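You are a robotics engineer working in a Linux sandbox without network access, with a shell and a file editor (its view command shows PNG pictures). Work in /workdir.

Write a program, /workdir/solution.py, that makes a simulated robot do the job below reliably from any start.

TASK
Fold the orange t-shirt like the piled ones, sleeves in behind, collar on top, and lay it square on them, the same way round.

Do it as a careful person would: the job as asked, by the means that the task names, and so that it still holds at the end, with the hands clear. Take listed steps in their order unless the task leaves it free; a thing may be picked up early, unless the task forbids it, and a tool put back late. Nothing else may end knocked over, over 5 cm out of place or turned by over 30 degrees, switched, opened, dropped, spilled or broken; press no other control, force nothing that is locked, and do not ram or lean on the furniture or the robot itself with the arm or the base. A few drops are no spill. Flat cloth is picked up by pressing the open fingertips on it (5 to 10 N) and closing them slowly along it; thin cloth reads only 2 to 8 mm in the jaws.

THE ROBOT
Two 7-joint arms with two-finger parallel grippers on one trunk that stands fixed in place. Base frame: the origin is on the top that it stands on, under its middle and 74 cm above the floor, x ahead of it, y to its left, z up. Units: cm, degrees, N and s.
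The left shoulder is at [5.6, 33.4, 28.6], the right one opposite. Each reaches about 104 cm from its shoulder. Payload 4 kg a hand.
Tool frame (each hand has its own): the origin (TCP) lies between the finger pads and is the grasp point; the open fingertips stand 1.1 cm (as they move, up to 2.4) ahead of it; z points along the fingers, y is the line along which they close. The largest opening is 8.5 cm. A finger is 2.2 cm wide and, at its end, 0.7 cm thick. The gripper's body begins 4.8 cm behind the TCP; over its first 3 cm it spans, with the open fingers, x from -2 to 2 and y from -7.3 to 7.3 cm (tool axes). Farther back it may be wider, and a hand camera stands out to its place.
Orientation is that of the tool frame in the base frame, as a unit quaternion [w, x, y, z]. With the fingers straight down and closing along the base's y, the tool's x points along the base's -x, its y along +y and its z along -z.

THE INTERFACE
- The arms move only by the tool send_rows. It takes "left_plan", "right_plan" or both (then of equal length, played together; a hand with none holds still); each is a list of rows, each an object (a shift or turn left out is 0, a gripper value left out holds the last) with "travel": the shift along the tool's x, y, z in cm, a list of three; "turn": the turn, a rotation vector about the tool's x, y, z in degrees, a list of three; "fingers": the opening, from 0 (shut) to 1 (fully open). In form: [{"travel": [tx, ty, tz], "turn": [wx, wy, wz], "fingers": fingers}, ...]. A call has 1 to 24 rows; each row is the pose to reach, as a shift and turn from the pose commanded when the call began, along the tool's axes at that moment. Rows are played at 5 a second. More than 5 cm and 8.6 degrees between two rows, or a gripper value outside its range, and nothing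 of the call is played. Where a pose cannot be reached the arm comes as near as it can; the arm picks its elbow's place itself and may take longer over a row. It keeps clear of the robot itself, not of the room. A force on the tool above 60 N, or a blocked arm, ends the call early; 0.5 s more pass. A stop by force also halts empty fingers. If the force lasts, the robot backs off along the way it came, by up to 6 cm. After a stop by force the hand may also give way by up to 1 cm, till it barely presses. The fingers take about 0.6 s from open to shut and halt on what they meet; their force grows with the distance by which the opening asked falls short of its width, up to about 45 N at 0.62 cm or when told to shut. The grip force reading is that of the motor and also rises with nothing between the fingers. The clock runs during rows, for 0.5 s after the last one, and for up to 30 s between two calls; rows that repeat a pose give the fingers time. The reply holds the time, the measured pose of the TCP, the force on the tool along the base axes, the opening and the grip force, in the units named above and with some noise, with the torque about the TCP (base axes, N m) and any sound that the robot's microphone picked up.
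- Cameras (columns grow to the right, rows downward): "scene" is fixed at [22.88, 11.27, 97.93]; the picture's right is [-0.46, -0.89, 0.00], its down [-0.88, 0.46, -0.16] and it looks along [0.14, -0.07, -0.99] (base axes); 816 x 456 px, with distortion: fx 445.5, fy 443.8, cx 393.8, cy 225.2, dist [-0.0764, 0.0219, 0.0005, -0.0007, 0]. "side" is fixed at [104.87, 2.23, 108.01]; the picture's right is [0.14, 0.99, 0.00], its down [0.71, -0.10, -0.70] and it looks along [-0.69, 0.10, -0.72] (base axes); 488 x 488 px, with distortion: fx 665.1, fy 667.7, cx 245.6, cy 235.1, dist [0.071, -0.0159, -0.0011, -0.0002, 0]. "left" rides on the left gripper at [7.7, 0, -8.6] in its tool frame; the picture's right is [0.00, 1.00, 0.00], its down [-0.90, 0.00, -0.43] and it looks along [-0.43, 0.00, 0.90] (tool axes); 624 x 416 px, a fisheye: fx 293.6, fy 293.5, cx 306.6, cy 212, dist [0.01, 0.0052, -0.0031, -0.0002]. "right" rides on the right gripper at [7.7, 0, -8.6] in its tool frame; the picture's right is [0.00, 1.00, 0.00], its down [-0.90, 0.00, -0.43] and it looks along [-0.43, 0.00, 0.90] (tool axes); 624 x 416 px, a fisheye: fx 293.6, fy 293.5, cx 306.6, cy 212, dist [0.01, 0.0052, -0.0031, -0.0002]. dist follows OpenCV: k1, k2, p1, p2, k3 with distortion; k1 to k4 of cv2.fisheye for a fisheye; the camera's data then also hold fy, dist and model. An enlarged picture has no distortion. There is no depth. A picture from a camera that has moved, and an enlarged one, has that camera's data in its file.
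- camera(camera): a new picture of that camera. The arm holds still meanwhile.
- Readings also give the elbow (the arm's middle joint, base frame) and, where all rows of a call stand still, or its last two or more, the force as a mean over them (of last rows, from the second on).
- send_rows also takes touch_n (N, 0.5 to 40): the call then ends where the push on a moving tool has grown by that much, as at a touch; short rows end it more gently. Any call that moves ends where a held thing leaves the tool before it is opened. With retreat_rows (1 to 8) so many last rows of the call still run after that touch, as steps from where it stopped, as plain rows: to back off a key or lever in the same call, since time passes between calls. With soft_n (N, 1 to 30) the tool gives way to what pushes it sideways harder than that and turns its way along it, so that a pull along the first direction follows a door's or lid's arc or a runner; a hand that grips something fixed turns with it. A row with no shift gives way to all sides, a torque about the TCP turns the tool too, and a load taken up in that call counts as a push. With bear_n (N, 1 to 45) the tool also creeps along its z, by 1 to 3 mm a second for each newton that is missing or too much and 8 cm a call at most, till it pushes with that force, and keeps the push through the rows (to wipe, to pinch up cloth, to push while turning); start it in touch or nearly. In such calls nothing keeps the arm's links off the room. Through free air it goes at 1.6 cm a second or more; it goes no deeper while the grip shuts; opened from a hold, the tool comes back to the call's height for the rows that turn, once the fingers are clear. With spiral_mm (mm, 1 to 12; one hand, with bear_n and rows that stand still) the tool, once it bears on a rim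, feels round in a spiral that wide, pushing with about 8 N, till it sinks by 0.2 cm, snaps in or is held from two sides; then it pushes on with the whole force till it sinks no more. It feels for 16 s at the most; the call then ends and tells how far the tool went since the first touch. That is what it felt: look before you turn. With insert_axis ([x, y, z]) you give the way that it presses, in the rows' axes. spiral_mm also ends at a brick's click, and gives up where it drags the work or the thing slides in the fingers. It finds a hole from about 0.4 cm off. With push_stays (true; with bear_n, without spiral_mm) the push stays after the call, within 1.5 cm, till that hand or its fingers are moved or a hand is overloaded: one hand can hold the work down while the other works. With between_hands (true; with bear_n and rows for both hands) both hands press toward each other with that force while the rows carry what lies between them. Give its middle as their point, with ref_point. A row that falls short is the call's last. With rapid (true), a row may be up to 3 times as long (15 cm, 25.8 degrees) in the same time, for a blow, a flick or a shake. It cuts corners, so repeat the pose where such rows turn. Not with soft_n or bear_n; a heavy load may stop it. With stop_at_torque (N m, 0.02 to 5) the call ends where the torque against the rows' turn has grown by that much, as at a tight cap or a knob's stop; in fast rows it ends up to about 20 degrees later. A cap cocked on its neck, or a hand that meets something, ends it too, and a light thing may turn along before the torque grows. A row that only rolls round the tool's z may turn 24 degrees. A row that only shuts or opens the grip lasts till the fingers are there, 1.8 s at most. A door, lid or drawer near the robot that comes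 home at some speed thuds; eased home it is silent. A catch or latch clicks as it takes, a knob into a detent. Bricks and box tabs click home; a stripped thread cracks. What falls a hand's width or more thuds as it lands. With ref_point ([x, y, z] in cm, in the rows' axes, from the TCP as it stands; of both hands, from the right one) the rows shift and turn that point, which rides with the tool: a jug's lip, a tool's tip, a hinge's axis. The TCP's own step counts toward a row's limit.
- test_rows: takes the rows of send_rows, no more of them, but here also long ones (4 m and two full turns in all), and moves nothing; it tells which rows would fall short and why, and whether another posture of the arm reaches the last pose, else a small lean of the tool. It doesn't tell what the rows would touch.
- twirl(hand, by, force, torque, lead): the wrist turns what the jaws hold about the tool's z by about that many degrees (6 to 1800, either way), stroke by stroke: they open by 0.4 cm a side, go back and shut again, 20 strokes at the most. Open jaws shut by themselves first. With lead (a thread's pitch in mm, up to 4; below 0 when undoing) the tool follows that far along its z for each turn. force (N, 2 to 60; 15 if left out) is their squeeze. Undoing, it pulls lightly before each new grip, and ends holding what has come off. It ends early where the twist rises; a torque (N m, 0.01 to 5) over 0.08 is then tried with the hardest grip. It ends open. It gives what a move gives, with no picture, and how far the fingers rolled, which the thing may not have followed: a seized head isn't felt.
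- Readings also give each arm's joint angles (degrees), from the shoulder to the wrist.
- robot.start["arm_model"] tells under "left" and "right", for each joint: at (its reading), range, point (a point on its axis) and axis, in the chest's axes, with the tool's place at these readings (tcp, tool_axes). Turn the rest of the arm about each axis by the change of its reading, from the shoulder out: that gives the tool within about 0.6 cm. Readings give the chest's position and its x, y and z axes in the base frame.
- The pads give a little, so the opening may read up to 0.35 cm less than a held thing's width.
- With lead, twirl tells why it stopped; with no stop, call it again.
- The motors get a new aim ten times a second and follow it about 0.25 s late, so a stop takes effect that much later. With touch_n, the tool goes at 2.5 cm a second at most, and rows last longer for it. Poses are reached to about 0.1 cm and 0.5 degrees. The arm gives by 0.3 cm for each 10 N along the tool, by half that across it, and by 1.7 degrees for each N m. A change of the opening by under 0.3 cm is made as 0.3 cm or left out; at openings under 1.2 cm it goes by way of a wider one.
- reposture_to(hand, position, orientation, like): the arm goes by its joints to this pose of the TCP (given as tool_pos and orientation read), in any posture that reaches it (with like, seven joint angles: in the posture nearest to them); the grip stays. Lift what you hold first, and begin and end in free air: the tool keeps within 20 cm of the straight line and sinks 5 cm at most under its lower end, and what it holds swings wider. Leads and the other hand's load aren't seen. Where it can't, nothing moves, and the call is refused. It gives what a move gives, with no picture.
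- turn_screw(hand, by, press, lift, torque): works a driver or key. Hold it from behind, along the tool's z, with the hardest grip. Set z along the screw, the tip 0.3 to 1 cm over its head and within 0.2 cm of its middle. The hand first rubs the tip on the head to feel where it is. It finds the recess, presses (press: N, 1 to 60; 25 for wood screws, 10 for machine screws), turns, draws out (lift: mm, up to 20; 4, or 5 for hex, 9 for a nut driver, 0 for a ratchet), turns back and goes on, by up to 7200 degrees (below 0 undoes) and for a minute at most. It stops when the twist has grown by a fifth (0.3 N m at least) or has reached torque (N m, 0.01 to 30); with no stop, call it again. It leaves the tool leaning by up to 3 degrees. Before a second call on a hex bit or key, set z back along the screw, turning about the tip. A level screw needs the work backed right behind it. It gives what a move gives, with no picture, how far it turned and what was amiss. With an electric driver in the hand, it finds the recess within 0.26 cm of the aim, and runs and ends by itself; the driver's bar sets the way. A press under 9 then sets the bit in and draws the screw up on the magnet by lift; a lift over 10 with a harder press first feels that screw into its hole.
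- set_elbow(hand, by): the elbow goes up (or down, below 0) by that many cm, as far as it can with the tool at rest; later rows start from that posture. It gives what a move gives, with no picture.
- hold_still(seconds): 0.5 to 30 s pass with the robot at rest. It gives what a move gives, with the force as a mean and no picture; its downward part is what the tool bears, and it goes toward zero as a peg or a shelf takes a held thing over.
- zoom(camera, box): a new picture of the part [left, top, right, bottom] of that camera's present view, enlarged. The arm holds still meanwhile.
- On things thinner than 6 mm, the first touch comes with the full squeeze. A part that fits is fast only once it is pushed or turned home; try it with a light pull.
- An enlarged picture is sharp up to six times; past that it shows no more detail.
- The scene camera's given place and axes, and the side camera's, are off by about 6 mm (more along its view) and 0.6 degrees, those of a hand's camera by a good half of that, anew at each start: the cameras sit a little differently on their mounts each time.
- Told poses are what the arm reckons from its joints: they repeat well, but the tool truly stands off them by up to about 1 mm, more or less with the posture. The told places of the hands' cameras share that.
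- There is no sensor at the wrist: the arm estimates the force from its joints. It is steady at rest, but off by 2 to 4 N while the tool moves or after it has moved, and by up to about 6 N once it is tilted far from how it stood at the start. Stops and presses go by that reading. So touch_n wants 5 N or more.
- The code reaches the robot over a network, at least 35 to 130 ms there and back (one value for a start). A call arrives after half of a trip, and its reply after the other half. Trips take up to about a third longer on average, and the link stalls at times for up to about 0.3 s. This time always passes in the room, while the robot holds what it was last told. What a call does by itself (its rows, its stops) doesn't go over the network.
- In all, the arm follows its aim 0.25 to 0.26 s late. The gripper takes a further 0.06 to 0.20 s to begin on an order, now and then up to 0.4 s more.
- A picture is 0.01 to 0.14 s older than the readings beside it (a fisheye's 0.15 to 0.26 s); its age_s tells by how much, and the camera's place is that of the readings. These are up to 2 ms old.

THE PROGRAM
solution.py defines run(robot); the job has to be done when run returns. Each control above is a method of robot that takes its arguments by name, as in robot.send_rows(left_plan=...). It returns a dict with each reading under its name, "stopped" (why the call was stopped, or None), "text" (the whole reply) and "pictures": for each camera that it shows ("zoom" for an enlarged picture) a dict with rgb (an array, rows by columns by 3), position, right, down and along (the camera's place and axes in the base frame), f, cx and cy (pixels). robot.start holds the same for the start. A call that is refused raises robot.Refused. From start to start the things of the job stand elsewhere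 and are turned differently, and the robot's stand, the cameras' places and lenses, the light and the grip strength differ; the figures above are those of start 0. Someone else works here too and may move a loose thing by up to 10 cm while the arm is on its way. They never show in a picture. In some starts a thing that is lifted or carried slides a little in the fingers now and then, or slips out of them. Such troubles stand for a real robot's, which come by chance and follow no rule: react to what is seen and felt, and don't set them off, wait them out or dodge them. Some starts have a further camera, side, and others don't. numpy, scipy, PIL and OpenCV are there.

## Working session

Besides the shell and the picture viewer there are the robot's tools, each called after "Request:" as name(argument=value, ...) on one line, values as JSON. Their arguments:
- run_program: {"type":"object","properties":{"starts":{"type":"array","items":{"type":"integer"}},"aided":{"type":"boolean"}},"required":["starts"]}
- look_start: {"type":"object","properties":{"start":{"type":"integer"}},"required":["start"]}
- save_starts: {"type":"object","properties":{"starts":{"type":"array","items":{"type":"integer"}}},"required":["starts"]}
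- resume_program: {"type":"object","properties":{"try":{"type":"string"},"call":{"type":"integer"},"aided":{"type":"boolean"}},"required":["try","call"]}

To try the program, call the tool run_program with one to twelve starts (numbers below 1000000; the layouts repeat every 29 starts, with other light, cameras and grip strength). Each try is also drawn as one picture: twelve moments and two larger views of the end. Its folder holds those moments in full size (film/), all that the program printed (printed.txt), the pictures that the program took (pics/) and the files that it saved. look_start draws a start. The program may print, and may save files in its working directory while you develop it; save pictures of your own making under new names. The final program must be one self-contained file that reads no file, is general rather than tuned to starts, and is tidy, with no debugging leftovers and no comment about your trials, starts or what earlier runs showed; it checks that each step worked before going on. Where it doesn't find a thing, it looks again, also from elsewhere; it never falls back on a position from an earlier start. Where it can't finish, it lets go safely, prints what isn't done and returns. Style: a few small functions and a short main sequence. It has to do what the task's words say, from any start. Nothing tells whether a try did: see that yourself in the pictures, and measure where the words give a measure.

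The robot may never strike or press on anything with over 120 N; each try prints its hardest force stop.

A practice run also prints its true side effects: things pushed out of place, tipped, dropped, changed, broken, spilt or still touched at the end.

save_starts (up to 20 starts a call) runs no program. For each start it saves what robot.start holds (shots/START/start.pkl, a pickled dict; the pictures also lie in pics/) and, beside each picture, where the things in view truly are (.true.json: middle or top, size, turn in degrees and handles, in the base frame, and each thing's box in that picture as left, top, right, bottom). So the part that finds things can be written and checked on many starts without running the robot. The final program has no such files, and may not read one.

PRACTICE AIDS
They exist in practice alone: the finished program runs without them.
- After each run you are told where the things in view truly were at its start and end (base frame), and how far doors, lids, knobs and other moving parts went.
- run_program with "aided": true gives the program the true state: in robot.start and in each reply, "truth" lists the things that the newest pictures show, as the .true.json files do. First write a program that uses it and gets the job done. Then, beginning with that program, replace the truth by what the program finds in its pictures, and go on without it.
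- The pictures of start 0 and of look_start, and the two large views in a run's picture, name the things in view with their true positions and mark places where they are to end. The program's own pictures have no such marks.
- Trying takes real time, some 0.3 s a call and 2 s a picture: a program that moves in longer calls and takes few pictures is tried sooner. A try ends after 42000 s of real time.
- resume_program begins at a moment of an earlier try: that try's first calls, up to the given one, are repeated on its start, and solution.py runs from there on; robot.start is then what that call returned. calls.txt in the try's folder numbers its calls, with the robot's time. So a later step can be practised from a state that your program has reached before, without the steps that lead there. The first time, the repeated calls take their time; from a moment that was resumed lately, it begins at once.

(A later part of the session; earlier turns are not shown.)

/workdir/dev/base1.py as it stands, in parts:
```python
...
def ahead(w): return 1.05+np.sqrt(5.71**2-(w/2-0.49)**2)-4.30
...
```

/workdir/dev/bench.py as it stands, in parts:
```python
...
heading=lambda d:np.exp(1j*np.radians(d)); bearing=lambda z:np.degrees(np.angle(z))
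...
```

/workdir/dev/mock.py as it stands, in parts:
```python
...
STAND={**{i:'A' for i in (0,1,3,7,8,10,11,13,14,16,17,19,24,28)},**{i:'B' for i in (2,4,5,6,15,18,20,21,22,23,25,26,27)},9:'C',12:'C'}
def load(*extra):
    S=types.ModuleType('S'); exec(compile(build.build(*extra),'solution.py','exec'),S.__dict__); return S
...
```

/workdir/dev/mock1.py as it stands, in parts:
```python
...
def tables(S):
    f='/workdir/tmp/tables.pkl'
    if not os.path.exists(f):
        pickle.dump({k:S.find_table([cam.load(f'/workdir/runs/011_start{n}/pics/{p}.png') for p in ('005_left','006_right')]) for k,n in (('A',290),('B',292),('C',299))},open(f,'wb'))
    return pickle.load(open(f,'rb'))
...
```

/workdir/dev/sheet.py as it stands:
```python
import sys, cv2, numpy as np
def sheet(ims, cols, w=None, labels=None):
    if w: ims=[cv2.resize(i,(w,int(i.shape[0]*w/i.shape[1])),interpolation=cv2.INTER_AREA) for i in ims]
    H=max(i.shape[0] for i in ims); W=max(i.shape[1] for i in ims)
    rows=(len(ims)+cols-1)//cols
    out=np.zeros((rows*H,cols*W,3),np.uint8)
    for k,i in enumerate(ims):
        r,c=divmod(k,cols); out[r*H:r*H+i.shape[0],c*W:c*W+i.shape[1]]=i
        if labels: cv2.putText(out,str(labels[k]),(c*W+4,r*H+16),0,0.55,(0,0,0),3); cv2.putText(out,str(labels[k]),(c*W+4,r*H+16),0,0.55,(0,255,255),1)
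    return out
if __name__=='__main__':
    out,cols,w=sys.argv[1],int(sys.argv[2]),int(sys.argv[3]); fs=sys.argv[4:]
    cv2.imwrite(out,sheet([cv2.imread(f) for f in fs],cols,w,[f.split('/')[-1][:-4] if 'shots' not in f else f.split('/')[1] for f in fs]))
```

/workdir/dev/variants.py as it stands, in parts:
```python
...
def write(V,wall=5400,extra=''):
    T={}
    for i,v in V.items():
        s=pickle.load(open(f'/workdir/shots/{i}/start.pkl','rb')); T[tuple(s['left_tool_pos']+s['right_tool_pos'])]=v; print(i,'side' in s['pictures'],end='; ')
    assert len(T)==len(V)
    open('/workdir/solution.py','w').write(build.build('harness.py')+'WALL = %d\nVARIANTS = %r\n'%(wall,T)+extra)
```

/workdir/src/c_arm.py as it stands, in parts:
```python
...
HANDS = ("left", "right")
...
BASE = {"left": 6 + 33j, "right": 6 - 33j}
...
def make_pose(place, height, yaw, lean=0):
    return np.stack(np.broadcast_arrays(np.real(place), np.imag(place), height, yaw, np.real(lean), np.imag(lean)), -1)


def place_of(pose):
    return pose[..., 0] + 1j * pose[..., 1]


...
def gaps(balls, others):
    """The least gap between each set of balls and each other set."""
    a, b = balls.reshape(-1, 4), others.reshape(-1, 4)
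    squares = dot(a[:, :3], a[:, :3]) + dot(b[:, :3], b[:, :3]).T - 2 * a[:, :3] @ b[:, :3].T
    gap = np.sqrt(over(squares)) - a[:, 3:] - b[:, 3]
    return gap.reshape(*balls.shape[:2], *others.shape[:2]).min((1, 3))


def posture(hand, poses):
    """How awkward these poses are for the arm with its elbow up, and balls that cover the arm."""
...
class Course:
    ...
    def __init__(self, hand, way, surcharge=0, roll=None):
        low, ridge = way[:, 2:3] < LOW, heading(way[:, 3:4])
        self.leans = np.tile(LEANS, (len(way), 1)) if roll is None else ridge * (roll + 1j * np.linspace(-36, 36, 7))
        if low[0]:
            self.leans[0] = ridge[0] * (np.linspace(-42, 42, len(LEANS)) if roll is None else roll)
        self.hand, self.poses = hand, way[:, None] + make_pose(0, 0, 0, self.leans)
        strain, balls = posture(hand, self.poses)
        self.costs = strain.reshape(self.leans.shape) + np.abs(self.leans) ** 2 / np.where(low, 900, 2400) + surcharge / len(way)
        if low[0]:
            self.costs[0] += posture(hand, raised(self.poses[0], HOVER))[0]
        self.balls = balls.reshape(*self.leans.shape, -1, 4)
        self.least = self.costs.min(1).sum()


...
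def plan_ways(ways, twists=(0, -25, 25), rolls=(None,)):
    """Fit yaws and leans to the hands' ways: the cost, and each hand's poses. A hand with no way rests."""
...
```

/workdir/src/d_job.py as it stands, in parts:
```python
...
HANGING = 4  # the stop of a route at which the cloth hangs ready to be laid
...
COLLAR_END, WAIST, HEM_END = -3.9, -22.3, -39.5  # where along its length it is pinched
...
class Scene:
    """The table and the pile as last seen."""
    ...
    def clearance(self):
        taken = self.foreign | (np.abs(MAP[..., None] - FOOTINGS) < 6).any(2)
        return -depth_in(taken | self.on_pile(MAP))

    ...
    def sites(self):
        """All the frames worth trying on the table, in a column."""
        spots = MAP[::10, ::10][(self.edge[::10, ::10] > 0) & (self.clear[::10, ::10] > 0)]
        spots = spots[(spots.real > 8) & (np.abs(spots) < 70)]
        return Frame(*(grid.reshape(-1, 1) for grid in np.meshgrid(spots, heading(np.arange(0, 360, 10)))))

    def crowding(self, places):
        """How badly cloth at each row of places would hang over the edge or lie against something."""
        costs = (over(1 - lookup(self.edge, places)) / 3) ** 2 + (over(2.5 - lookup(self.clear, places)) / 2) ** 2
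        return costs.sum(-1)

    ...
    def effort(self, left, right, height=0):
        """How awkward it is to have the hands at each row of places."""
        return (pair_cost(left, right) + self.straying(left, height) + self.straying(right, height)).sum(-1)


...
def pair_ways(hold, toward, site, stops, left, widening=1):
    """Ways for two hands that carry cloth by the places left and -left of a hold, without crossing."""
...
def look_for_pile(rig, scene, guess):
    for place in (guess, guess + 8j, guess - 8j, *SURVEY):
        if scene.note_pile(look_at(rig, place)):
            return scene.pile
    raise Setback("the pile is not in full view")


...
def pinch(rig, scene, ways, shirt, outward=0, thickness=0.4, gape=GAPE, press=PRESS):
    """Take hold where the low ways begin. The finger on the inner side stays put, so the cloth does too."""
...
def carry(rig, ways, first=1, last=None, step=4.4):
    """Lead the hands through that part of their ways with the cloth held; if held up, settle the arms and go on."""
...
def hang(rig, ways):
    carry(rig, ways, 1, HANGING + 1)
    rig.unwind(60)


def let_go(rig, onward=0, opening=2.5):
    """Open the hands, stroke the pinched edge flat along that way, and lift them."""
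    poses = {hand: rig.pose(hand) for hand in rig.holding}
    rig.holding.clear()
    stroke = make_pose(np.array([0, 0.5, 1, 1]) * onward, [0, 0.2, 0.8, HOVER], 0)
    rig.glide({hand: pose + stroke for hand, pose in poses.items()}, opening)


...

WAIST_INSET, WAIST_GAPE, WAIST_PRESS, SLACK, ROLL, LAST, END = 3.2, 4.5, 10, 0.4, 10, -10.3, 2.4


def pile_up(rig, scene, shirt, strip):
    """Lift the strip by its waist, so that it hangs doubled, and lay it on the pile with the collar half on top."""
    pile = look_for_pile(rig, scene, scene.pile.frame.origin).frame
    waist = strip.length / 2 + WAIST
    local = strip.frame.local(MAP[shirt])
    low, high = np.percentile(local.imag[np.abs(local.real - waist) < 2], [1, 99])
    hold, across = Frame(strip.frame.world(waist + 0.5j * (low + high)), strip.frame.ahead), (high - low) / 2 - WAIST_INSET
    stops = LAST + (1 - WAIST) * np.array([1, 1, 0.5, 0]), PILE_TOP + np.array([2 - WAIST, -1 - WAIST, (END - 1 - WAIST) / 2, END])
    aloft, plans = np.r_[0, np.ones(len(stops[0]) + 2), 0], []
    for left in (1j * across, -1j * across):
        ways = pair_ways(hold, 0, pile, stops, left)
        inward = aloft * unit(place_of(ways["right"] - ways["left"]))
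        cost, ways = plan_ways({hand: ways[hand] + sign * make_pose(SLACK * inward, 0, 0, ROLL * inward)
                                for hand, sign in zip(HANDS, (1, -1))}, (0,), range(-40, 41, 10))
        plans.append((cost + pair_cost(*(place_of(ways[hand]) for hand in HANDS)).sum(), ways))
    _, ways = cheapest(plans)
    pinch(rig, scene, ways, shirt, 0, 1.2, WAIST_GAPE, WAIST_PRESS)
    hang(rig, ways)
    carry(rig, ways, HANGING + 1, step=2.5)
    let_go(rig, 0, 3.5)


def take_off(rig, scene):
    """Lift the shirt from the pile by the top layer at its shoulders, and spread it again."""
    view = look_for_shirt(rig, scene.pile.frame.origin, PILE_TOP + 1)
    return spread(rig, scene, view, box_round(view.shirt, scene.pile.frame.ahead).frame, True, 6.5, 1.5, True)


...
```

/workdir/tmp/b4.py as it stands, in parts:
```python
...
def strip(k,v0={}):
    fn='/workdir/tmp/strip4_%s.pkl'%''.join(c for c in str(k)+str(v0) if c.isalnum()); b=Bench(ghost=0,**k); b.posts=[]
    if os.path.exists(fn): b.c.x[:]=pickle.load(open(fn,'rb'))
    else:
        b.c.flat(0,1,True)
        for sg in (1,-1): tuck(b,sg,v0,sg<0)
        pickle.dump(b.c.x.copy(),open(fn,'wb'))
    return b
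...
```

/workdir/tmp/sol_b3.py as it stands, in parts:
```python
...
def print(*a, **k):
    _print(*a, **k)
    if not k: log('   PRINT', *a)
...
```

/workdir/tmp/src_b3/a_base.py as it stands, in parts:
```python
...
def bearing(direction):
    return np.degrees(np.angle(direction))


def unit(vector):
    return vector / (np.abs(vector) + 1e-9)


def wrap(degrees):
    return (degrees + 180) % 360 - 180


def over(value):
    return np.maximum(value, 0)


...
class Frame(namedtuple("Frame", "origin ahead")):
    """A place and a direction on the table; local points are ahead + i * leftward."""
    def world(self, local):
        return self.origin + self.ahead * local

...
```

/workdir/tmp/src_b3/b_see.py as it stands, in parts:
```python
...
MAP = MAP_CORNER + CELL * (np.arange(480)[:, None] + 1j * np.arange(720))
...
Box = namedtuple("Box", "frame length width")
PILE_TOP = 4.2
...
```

```bash
cd /workdir; cat > tmp/m2.py <<'E'
import sys,pickle,json,time; sys.path.insert(0,'/workdir/dev')
import mock,numpy as np; from mock import *
S=mock.load(); T=pickle.load(open('/workdir/tmp/tables.pkl','rb'))
def scene(i):
    b=[t for t in json.load(open(f'/workdir/shots/{i}/pics/000_scene.true.json'))['things'] if 'blue' in t['name']][0]
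    S.find_table=lambda p:T[STAND[i]]; sc=S.Scene([]); sc.pile=S.Box(S.Frame(complex(*b['centre'][:2]),heading(b['yaw']+90)),22,18); sc.clear=sc.clearance(); return sc
def pair(c,ang,z,pitches=(-50,-36,-24,-12,0,12,24,36,50),rolls=range(-40,61,10),half=6,flip=None):
    "best cost of hands at c +- half*i*heading(ang), left hand on +"
    out=[]
    for h,sg in zip(HANDS,(1,-1)):
        r=sg*1j*heading(ang); P_=[]; 
        for f in (0,180):
            y=S.bearing(r)+f; y-=360*round((y-S.bearing(c+half*r-S.BASE[h]))/360)
            P_+=[S.make_pose(c+half*r,z,y,-r*(ro+1j*p)) for ro in rolls for p in pitches]
        P_=np.array(P_); k,B=S.posture(h,P_); k=k+(P_[:,4]**2+P_[:,5]**2)/2400; out.append((k,B,P_))
    C=out[0][0][:,None]+out[1][0]+S.over(4-S.gaps(out[0][1],out[1][1]))**2; i,j=np.unravel_index(C.argmin(),C.shape); return C[i,j],out[0][2][i],out[1][2][j]
if __name__=='__main__':
  for i in sorted(range(29),key=STAND.get):
    p=scene(i).pile.frame; a=S.bearing(p.ahead); a=S.wrap(2*a)/2
    R=[pair(p.world(x),a,z) for x,z in ((12.5,26),(8.5,26),(1,16),(-10.3,6.6))]
    print(i,STAND[i],np.round(p.origin),round(S.bearing(p.ahead)),' | '.join('%.0f %s %s'%(c,l[4:].round().astype(int),r[4:].round().astype(int)) for c,l,r in R))
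E
python3 tmp/m2.py
```

```text
0 A (44+28j) 118 0 [ -3 -15] [-2 26] | 0 [-9 -5] [12 20] | 0 [-9 -5] [18  9] | 0 [-9 -5] [18  9]
1 A (50+30j) 155 0 [-4 -9] [ 8 18] | 0 [-4 -9] [ 8 18] | 0 [-4 -9] [ 8 18] | 0 [  7 -14] [ 8 18]
3 A (48+40j) 149 0 [0 0] [15 26] | 0 [0 0] [15 26] | 0 [0 0] [15 26] | 0 [  5 -15] [10 17]
7 A (53+24j) 123 0 [-8 -5] [10 21] | 0 [-8 -5] [10 21] | 0 [ -2 -16] [17 11] | 1 [ 28 -25] [17 11]
8 A (47+35j) 124 1 [0 0] [11 37] | 0 [0 0] [18 27] | 0 [-8 -6] [10 21] | 0 [ -2 -16] [17 11]
10 A (45+41j) 122 1 [0 0] [ 6 46] | 1 [0 0] [13 36] | 0 [0 0] [19 26] | 0 [-8 -5] [17 11]
11 A (50+37j) 109 1 [0 0] [17 44] | 1 [0 0] [21 32] | 0 [ -6 -15] [15 18] | 0 [  4 -11] [28 10]
13 A (40+37j) 150 0 [-5 -9] [ 0 23] | 0 [-5 -9] [10 17] | 0 [-5 -9] [10 17] | 0 [-5 -9] [10 17]
14 A (53+26j) 148 0 [-5 -8] [11 17] | 0 [-5 -8] [11 17] | 0 [-5 -8] [11 17] | 1 [ 20 -13] [ 0 23]
16 A (43+30j) 106 0 [0 0] [13 29] | 0 [ -6 -14] [ 3 26] | 0 [0 0] [ 6 14] | 0 [  3 -12] [13 -9]
17 A (42+26j) 131 0 [-8 -7] [ 7 22] | 0 [-8 -7] [15 13] | 0 [-8 -7] [15 13] | 0 [-8 -7] [15 13]
19 A (39+34j) 140 0 [-6 -8] [ 4 23] | 0 [-6 -8] [ 4 23] | 0 [-6 -8] [13 15] | 0 [-6 -8] [13 15]
24 A (48+42j) 109 1 [0 0] [ 3 54] | 1 [0 0] [17 44] | 0 [-9 -3] [11 29] | 0 [ -6 -15] [19  7]
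28 A (46+28j) 118 0 [ -3 -15] [12 20] | 0 [-9 -5] [12 20] | 0 [-9 -5] [18  9] | 0 [-9 -5] [18  9]
2 B (25+12j) -166 1 [-33 -18] [-2 10] | 1 [-23  -6] [-7 29] | 0 [ -9 -13] [-14   7] | 0 [0 0] [-2 10]
4 B (29+9j) 167 0 [-26  -4] [14  7] | 0 [-14  -7] [ 4 19] | 0 [ -2 -10] [ 4 19] | 0 [ -4 -19] [ 2 10]
5 B (34+26j) -172 0 [-22 -13] [10 12] | 0 [ -9 -21] [-1 10] | 0 [  1 -10] [-3 20] | 0 [0 0] [-1 10]
6 B (32+20j) -161 0 [-23  -8] [-15   6] | 0 [-23  -8] [-3  9] | 0 [0 0] [-3  9] | 0 [0 0] [-3  9]
15 B (30+12j) 149 0 [-21 -11] [5 9] | 0 [-10 -17] [5 9] | 0 [-5 -9] [10 17] | 0 [-10 -17] [5 9]
18 B (30+19j) 178 0 [-24  -9] [12 10] | 0 [-24  -9] [12 10] | 0 [  0 -10] [ 1 20] | 0 [  0 -10] [ 1 20]
20 B (31+23j) 177 0 [-24  -9] [13  9] | 0 [-13 -19] [ 1 10] | 0 [ -1 -10] [ 1 20] | 0 [ -1 -10] [ 1 20]
21 B (25+6j) 180 0 [-24 -10] [12 10] | 0 [-24 -10] [12 10] | 0 [  0 -10] [ 0 20] | 0 [0 0] [-12  10]
22 B (23+13j) -147 0 [31 -4] [0 0] | 0 [26  5] [0 0] | 0 [-10  -7] [-16  25] | 0 [-20 -13] [0 0]
23 B (23+12j) 151 0 [-26   3] [10 17] | 0 [-20 -12] [5 9] | 0 [-5 -9] [10 17] | 0 [-10 -17] [-6 15]
25 B (30+23j) 180 0 [-24 -10] [12 10] | 0 [-24 -10] [12 10] | 0 [  0 -10] [ 0 20] | 0 [  0 -10] [ 0 20]
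26 B (24+6j) 154 0 [-26   2] [ 9 18] | 0 [-15  -4] [ 9 18] | 0 [ -9 -18] [4 9] | 0 [ -9 -18] [-6 14]
27 B (23+13j) -159 1 [37  4] [-4  9] | 1 [37  4] [-4  9] | 0 [-19 -18] [-4  9] | 0 [-11  -4] [-4  9]
9 C (25-10j) 22 0 [  7 -19] [-4  9] | 0 [  7 -19] [-4  9] | 0 [ 4 -9] [-7 19] | 0 [15 -5] [-26   0]
12 C (26-16j) 15 0 [  5 -19] [-3 10] | 0 [  5 -19] [-3 10] | 0 [  5 -19] [-3 10] | 1 [  3 -10] [-37   0]
```

```bash
cd /workdir; python3 - <<'E'
s=open('src/d_job.py').read()
a=s.index("def pile_up("); b=s.index("def take_off(")
new='''def plan_piling(pile, hold, across):
    """The cost and the ways of bringing a strip onto the pile, held that far to either side of its waist."""
    stops = LAST + (DRAG - WAIST) * np.array([1, 1, 0.5, 0]), PILE_TOP + np.array([2 - WAIST, -1 - WAIST, (END - 1 - WAIST) / 2, END])
    ways = pair_ways(hold, 0, pile, stops, 1j * across * np.sign(pile.ahead.real))
    inward = np.r_[0, np.ones(len(stops[0]) + 2), 0] * unit(place_of(ways["right"] - ways["left"]))
    ways = {hand: ways[hand] + sign * make_pose(SLACK * inward, 0, 0, ROLL * inward) for hand, sign in zip(HANDS, (1, -1))}
    return plan_ways(ways, (0,), range(-40, 41, 10))


def pile_up(rig, scene, shirt, strip):
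    """Lift the strip by its waist, so that it hangs doubled, and lay it on the pile with the collar half on top."""
    pile = look_for_pile(rig, scene, scene.pile.frame.origin).frame
    waist = strip.length / 2 + WAIST
    local = strip.frame.local(MAP[shirt])
    low, high = np.percentile(local.imag[np.abs(local.real - waist) < 2], [1, 99])
    hold = Frame(strip.frame.world(waist + 0.5j * (low + high)), strip.frame.ahead)
    _, ways = plan_piling(pile, hold, (high - low) / 2 - WAIST_INSET)
    pinch(rig, scene, ways, shirt, 0, 1.2, WAIST_GAPE, WAIST_PRESS)
    hang(rig, ways)
    carry(rig, ways, HANGING + 1, step=2.5)
    let_go(rig, 0, 3.5)


'''
s=s[:a]+new+s[b:]
s=s.replace("SLACK, ROLL, LAST, END = 3.2, 4.5, 10, 0.4, 10, -10.3, 2.4","SLACK, ROLL, LAST, END, DRAG = 3.2, 4.5, 10, 0.4, 10, -9.8, 2.4, -1")
open('src/d_job.py','w').write(s)
s=open('src/c_arm.py').read(); s=s.replace("np.linspace(-36, 36, 7)","np.linspace(-48, 48, 9)"); open('src/c_arm.py','w').write(s)
E
cat > tmp/m3.py <<'E'
import sys; sys.path.insert(0,'/workdir/tmp')
from m2 import *
def job(i):
    sc=scene(i); T=sc.sites()
    collars,hems=(T.world(end+S.FOLD*np.array([1j,-1j])) for end in (S.COLLAR_END,S.HEM_END))
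    tk=np.minimum(sc.effort(collars,hems),sc.effort(hems,collars)); cr=sc.crowding(T.world(S.BODY))+.2*sc.crowding(T.world(S.SLEEVES)); base=tk+cr; R=[]; c=base.copy(); t=time.time()
    for n in range(60):
        k=c.argmin()
        if c[k]>25: break
        F=S.Frame(T.origin[k,0],T.ahead[k,0]); W=F.world(S.WAIST); cost,ways=S.plan_piling(sc.pile.frame,S.Frame(W,F.ahead),6); per=sum(S.posture(h,w)[0] for h,w in ways.items())
        R.append((cost+base[k],tk[k],cr[k],cost,W,S.bearing(F.ahead),per)); c[((np.abs(T.world(S.WAIST)-W)<4.5)&(np.abs(T.ahead-F.ahead)<.3))[:,0]]=np.inf
    R.sort(key=lambda r:r[0]); f=lambda r:'%.0f+%.0f+%.0f (%.0f,%.0f) %.0f'%(*r[1:4],r[4].real,r[4].imag,r[5])
    print(i,STAND[i],np.round(sc.pile.frame.origin),round(S.bearing(sc.pile.frame.ahead)),'n%d %.1fs'%(len(R),(time.time()-t)/len(R)),' | '.join(map(f,R[:5])),R[0][6].round().astype(int),flush=True)
if __name__=='__main__':
    with Pool(2) as p: p.map(job,[int(a) for a in sys.argv[1:]],1)
E
time python3 tmp/m3.py 0 3 10 13 16 24 2 4 6 22 26 27 12 9
```

```text
3 A (48+40j) 149 n60 0.0s 1+1+5 (31,8) 80 | 3+0+6 (25,2) 70 | 5+0+5 (26,8) 80 | 4+2+5 (29,13) 80 | 5+1+5 (31,11) 100 [0 0 0 0 0 0 0 0]
0 A (44+28j) 118 n60 0.1s 3+0+5 (44,26) 120 | 4+1+6 (40,29) 110 | 4+2+7 (24,1) 80 | 8+1+6 (45,26) 140 | 7+2+7 (24,3) 100 [0 0 0 0 0 0 0 0]
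10 A (45+41j) 122 n60 0.1s 2+1+7 (29,6) 80 | 4+1+8 (24,1) 80 | 5+2+8 (29,11) 80 | 5+2+7 (31,8) 100 | 7+0+8 (24,6) 80 [0 0 0 0 0 0 0 0]
13 A (40+37j) 150 n60 0.1s 3+0+5 (25,2) 70 | 3+1+5 (27,7) 70 | 5+1+4 (28,5) 90 | 7+1+5 (39,36) 120 | 3+6+7 (35,10) 180 [1 0 0 0 0 0 0 0]
16 A (43+30j) 106 n60 0.1s 4+0+5 (40,29) 110 | 5+1+7 (44,26) 120 | 7+0+7 (42,30) 130 | 9+1+6 (44,23) 80 | 10+1+5 (45,28) 90 [0 0 0 0 0 0 0 0]
24 A (48+42j) 109 n60 0.1s 0+0+15 (32,9) 70 | 3+1+13 (30,8) 90 | 2+0+16 (27,4) 70 | 4+0+16 (27,9) 70 | 0+2+19 (34,11) -170 [0 1 0 0 0 0 0 0]
2 B (25+12j) -166 n60 0.1s 6+1+7 (26,11) 80 | 5+3+8 (26,6) 80 | 2+1+20 (33,-20) -90 | 4+1+18 (29,14) -150 | 4+2+17 (32,-19) 170 [0 0 0 0 0 0 0 0]
4 B (29+9j) 167 n60 0.1s 1+0+6 (30,9) 70 | 3+0+5 (30,5) 90 | 2+2+6 (30,4) 70 | 4+0+5 (30,10) 90 | 3+0+8 (31,6) 120 [0 0 0 0 0 0 0 0]
6 B (32+20j) -161 n60 0.1s 2+1+7 (32,18) 90 | 1+1+11 (35,-15) -90 | 3+0+12 (29,-13) -80 | 4+1+11 (32,17) 180 | 2+1+15 (33,-20) -90 [0 0 0 0 0 0 0 0]
22 B (23+13j) -147 n60 0.1s 1+4+16 (35,-18) -90 | 6+2+15 (33,-27) -110 | 1+1+23 (33,-23) -90 | 0+1+24 (32,-19) -70 | 2+2+22 (35,-28) -90 [0 0 0 0 0 0 0 0]
26 B (24+6j) 154 n60 0.1s 3+3+6 (26,3) 80 | 6+2+6 (26,8) 80 | 5+2+8 (29,3) 130 | 4+2+9 (25,2) 110 | 9+1+7 (22,-1) 70 [0 0 0 0 0 0 0 0]
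27 B (23+13j) -159 n60 0.1s 1+5+14 (38,-18) -90 | 6+2+16 (33,-27) -110 | 2+1+23 (33,-20) -90 | 3+3+22 (33,-32) -110 | 7+1+20 (29,14) -150 [0 0 0 0 0 0 0 0]
12 C (26-16j) 15 n60 0.1s 2+0+11 (41,13) 60 | 0+0+14 (36,14) 10 | 1+0+16 (41,19) -60 | 0+0+17 (33,19) 30 | 2+0+16 (38,19) 30 [2 0 0 0 0 0 0 0]
9 C (25-10j) 22 n60 0.1s 4+0+8 (28,-7) 50 | 2+2+15 (41,22) -60 | 1+1+17 (45,18) -70 | 4+0+15 (43,14) -30 | 2+2+15 (43,17) -50 [0 0 0 0 0 0 0 0]
real	0m26.784s
user	0m51.269s
sys	0m0.160s
```

```bash
cd /workdir; ls; wc -l src/*; cat src/a_base.py
```

```text
dev
pics
runs
shots
solution.py
src
start0
tmp
   60 src/a_base.py
  201 src/b_see.py
  260 src/c_arm.py
  511 src/d_job.py
 1032 total
"""Fold the orange t-shirt like the piled ones and lay it square on them.

Places on the table are complex numbers (x + iy, cm) and directions are unit complex numbers.
A tool pose is [x, y, z, yaw, lean x, lean y]: the fingers point down but for the lean, and
yaw is the bearing of the hand's camera.
"""
import contextlib
import itertools
from collections import namedtuple

import cv2
import numpy as np
from scipy import ndimage
from scipy.spatial import cKDTree
from scipy.spatial.transform import Rotation


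class Setback(Exception):
    """A step did not come out as it should."""


def heading(degrees):
    return np.exp(1j * np.radians(degrees))


def bearing(direction):
    return np.degrees(np.angle(direction))


def unit(vector):
    return vector / (np.abs(vector) + 1e-9)


def wrap(degrees):
    return (degrees + 180) % 360 - 180


def over(value):
    return np.maximum(value, 0)


def xy(places):
    return np.stack([np.real(places), np.imag(places)], -1)


def trace(corners, step=0.5):
    """Evenly spaced points along a line through the corners."""
    corners = np.asarray(corners, complex)
    along = np.r_[0, np.cumsum(np.abs(np.diff(corners)))]
    return np.interp(np.arange(step / 2, along[-1], step), along, corners)


class Frame(namedtuple("Frame", "origin ahead")):
    """A place and a direction on the table; local points are ahead + i * leftward."""

    def world(self, local):
        return self.origin + self.ahead * local

    def local(self, world):
        return (world - self.origin) / self.ahead
```

```bash
cd /workdir; cat src/b_see.py
```

```text
# ---------------------------------------------------------------- seeing

CELL = 0.25
MAP_CORNER = -20 - 90j
MAP = MAP_CORNER + CELL * (np.arange(480)[:, None] + 1j * np.arange(720))


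def lookup(layer, places):
    """The values of a map layer at these places."""
    cells = np.rint(xy(np.asarray(places) - MAP_CORNER) / CELL).astype(int)
    return layer[np.clip(cells[..., 0], 0, MAP.shape[0] - 1), np.clip(cells[..., 1], 0, MAP.shape[1] - 1)]


def disc(radius):
    size = 2 * round(radius / CELL) + 1
    return cv2.getStructuringElement(cv2.MORPH_ELLIPSE, (size, size))


def morph(mask, operation, radius):
    return cv2.morphologyEx(mask.astype(np.uint8), operation, disc(radius)) > 0


def depth_in(mask):
    """How far each cell lies inside the mask, in cm; below 0 outside."""
    inside, outside = (cv2.distanceTransform(m.astype(np.uint8), cv2.DIST_L2, 5) for m in (mask, ~mask))
    return CELL * np.clip(inside - outside - np.where(mask, 0.5, -0.5), -400, 400)


def largest(mask):
    labels, count = ndimage.label(mask)
    return labels == 1 + np.argmax(np.bincount(labels.ravel())[1:]) if count else mask


def area(mask):
    return mask.sum() * CELL ** 2


def outline(mask):
    """The points round a mask, anticlockwise."""
    ring = max(cv2.findContours(mask.astype(np.uint8), cv2.RETR_EXTERNAL, cv2.CHAIN_APPROX_NONE)[0], key=len)
    return trace(MAP[ring[:, 0, 1], ring[:, 0, 0]], CELL)


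def from_above(picture, height):
    """A hand camera's picture redrawn on the map, for things at that height; black where unseen."""
    rays = np.dstack([MAP.real, MAP.imag, np.full(MAP.shape, height)]) - picture["position"]
    right, down, along = (rays @ np.asarray(picture[axis]) for axis in ("right", "down", "along"))
    off_axis = np.hypot(right, down) + 1e-9
    angle = np.arctan2(off_axis, along)
    scale = angle * np.polyval([*picture["dist"][3::-1], 1], angle ** 2) / off_axis
    columns = np.where(angle < 1.05, right * scale * picture["f"] + picture["cx"], -9)
    rows = down * scale * picture["fy"] + picture["cy"]
    return cv2.remap(picture["rgb"], columns.astype(np.float32), rows.astype(np.float32), cv2.INTER_LINEAR)


def tints(image, blur):
    """Redness, yellowness and brightness of each cell."""
    smooth = cv2.GaussianBlur(image.astype(np.float32), (0, 0), blur / CELL)
    red, green, blue = np.log(smooth + 6).transpose(2, 0, 1)
    return red - green, green - blue, smooth.max(2)


View = namedtuple("View", "shirt printed blue seen")


def read_view(picture, height=0.4):
    """Masks of the orange shirt, its yellow print, the blue pile and all that the picture shows."""
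    image = from_above(picture, height)
    redness, yellowness, brightness = tints(image, 0.2)
    seen = morph(brightness > 28, cv2.MORPH_OPEN, 0.5)
    bare = seen & (np.abs(redness - 0.2) < 0.3)
    bare_red, bare_yellow = (np.median(tint[bare]) if bare.any() else 0.2 for tint in (redness, yellowness))
    orange = seen & (redness > bare_red + 0.26)
    if area(orange) > 50:
        orange &= redness > (bare_red + np.percentile(redness[orange], 30)) / 2 - 0.03
    printed = morph(seen & ~orange & (yellowness > bare_yellow + 0.45), cv2.MORPH_OPEN, 0.5)
    printed &= morph(orange, cv2.MORPH_DILATE, 3)
    shirt = morph(morph(orange | printed, cv2.MORPH_CLOSE, 0.5), cv2.MORPH_OPEN, 0.5)
    shirt = ndimage.binary_fill_holes(largest(shirt))
    blue = largest(morph(seen & (redness + yellowness < bare_red + bare_yellow - 0.65), cv2.MORPH_OPEN, 0.5))
    return View(shirt, printed & shirt, ndimage.binary_fill_holes(blue), seen)


def grain_of(image):
    """The run of the stripes at each cell, as a doubled angle; long where they are all parallel."""
    shade = np.log(image[..., 1].astype(np.float32) + 6)
    slope_x, slope_y = np.gradient(cv2.GaussianBlur(shade, (0, 0), 1) - cv2.GaussianBlur(shade, (0, 0), 4))
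    return ndimage.gaussian_filter(unit((slope_x + 1j * slope_y) ** 2), 1.5 / CELL)


def woodiness(picture):
    """How much each cell looks like the top before the robot (-2 to 2, 0 if unknown), and its grain."""
    image, view = from_above(picture, 0), read_view(picture)
    redness, yellowness, brightness = tints(image, 0.7)
    cloth = morph(view.shirt | view.blue, cv2.MORPH_DILATE, 4)
    known = morph(view.seen & (brightness > 55), cv2.MORPH_ERODE, 2.5) & ~cloth
    sample = known & (np.abs(MAP - 20) < 25)
    hue, grain = yellowness - 1.7 * redness, grain_of(image)
    run = unit((grain * np.abs(grain) ** 6)[sample].sum())
    score = np.clip((hue - np.percentile(hue[sample], 60)) / 0.03 + 1.2, -1, 1)
    score += np.clip(((grain / run).real - 0.45) / 0.25, -1, 1)
    return np.where(cloth, 1, score * known), run


def find_table(pictures):
    """The bare table top: the rectangle that holds the most wood, less what stands on it."""
    scores, runs = zip(*map(woodiness, pictures))
    wood, places = ((np.sum(scores, 0) - 0.3) * (MAP.real > 10))[::2, ::2].ravel(), MAP[::2, ::2].ravel()
    best = -np.inf
    for across in np.sqrt(unit(sum(runs))) * heading(np.arange(-2, 2.1)):
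        ways = across * 1j ** np.arange(4)
        reach = (places / ways[:, None]).real
        least = (FOOTINGS / ways[:, None]).real.max(1) + 4
        edges = least + 20
        for side in [*range(4)] * 2:
            within = np.delete(reach < edges[:, None], side, 0).all(0) & (reach[side] > least[side])
            gain = np.cumsum(np.bincount((2 * (reach[side, within] - least[side])).astype(int), wood[within], 1))
            edges[side] = least[side] + (1 + np.argmax(gain)) / 2
        total = wood[(reach < edges[:, None]).all(0)].sum()
        if total > best:
            best, top = total, ((MAP / ways[:, None, None]).real < edges[:, None, None]).all(0)
    foreign = ndimage.gaussian_filter(np.max(scores, 0), 2 / CELL) < 0.2
    foreign = morph(foreign & top & (MAP.real > 20), cv2.MORPH_OPEN, 4)
    return top, morph(foreign, cv2.MORPH_DILATE, 4)


Box = namedtuple("Box", "frame length width")
PILE_TOP = 4.2


def find_pile(view):
    """The top shirt of the pile, its frame pointing to the collar; None if it is not in full view."""
    if area(view.blue) < 200 or (morph(view.blue, cv2.MORPH_DILATE, 1.5) & view.shirt).sum() > 150:
        return None
    middle, size, angle = cv2.minAreaRect(xy(outline(view.blue)).astype(np.float32))
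    width, length = sorted(size)
    frame = Frame(complex(*middle), heading(angle + 90 * (size[1] > size[0])))
    local = frame.local(MAP[view.blue])
    central = local.real[np.abs(local.imag) < 2]
    if central.max() + central.min() > 0:
        frame = Frame(frame.origin, -frame.ahead)
    return Box(frame, length, width) if area(view.blue) > 0.85 * length * width else None


# The flat shirt from the middle between its neck points: toward the collar + i * across.
NECK, SHOULDER, CUFF, ARMPIT, HEM = 5.35j, -4.2 + 14j, -12.7 + 24.3j, -17.4 + 15.3j, -41.5 + 15.3j
NECKLINE = [np.conj(NECK), -1.4 - 2.6j, -1.7, -1.4 + 2.6j, NECK]
UPPER_EDGE = [[-2 - 9.5j, *NECKLINE, SHOULDER, CUFF, -18.6 + 20.3j, ARMPIT]]
YOKE = [[-2.7 - 11j, *NECKLINE, -2.7 + 11j]]
SKIRT = [[HEM + 17, HEM, np.conj(HEM), np.conj(HEM) + 17]]


def mirrored(edges):
    return [np.conj(edge[::-1]) for edge in edges]


def frames_round(frame, shift, turn, shifts=5, turns=5):
    steps = np.linspace(-shift, shift, shifts)
    x, y, angle = (grid.reshape(-1, 1) for grid in np.meshgrid(steps, steps, np.linspace(-turn, turn, turns)))
    return Frame(frame.origin + x + 1j * y, frame.ahead * heading(angle))


def match(mask, edges, near=None):
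    """The frame in which these anticlockwise edges lie best on the mask's outline, and their misfit in cm."""
    lines = [trace(edge, 1.0) for edge in edges]
    inward = np.concatenate([1j * unit(np.gradient(line)) for line in lines])
    points, depth = np.concatenate(lines), depth_in(mask)
    pivot = points.mean()
    probes, wanted = np.r_[points + 0.6 * inward, points - 0.6 * inward] - pivot, np.repeat([0.6, -0.6], len(points))

    def best(frames, every=1):
        misses = np.minimum(np.abs(lookup(depth, frames.world(probes[::every])) - wanted[::every]), 2.5)
        errors = np.sqrt((misses ** 2).mean(1))
        return [(errors[k], Frame(frames.origin[k, 0], frames.ahead[k, 0])) for k in np.argsort(errors)[:12]]

    if near:
        seeds = best(frames_round(Frame(near.world(pivot), near.ahead), 6, 16, 13, 9))[:1]
    else:
        spots = MAP[::5, ::5][depth[::5, ::5] > -3]
        origins, angles = (grid.reshape(-1, 1) for grid in np.meshgrid(spots, np.arange(0, 360, 8)))
        seeds = best(Frame(origins, heading(angles)), 3)
    for shift, turn in ((1, 4), (0.3, 1.2)):
        seeds = [best(frames_round(frame, shift, turn))[0] for _, frame in seeds]
    error, frame = min(seeds, key=lambda seed: seed[0])
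    return Frame(frame.world(-pivot), frame.ahead), error


def corner_at(mask, tip):
    """A frame at a place on the mask's outline that points out of the mask."""
    return Frame(tip, unit(tip - MAP[mask & (np.abs(MAP - tip) < 5)].mean()))


def box_round(mask, ahead):
    """The tightest box round a mask that points roughly that way."""
    directions = ahead * heading(np.arange(-20, 20.1, 0.5))
    local = xy(outline(mask) / directions[:, None])
    low, high = np.percentile(local, [2, 98], axis=1)
    k = np.argmin((high - low).prod(1))
    return Box(Frame(complex(*(high + low)[k] / 2) * directions[k], directions[k]), *(high - low)[k])
```

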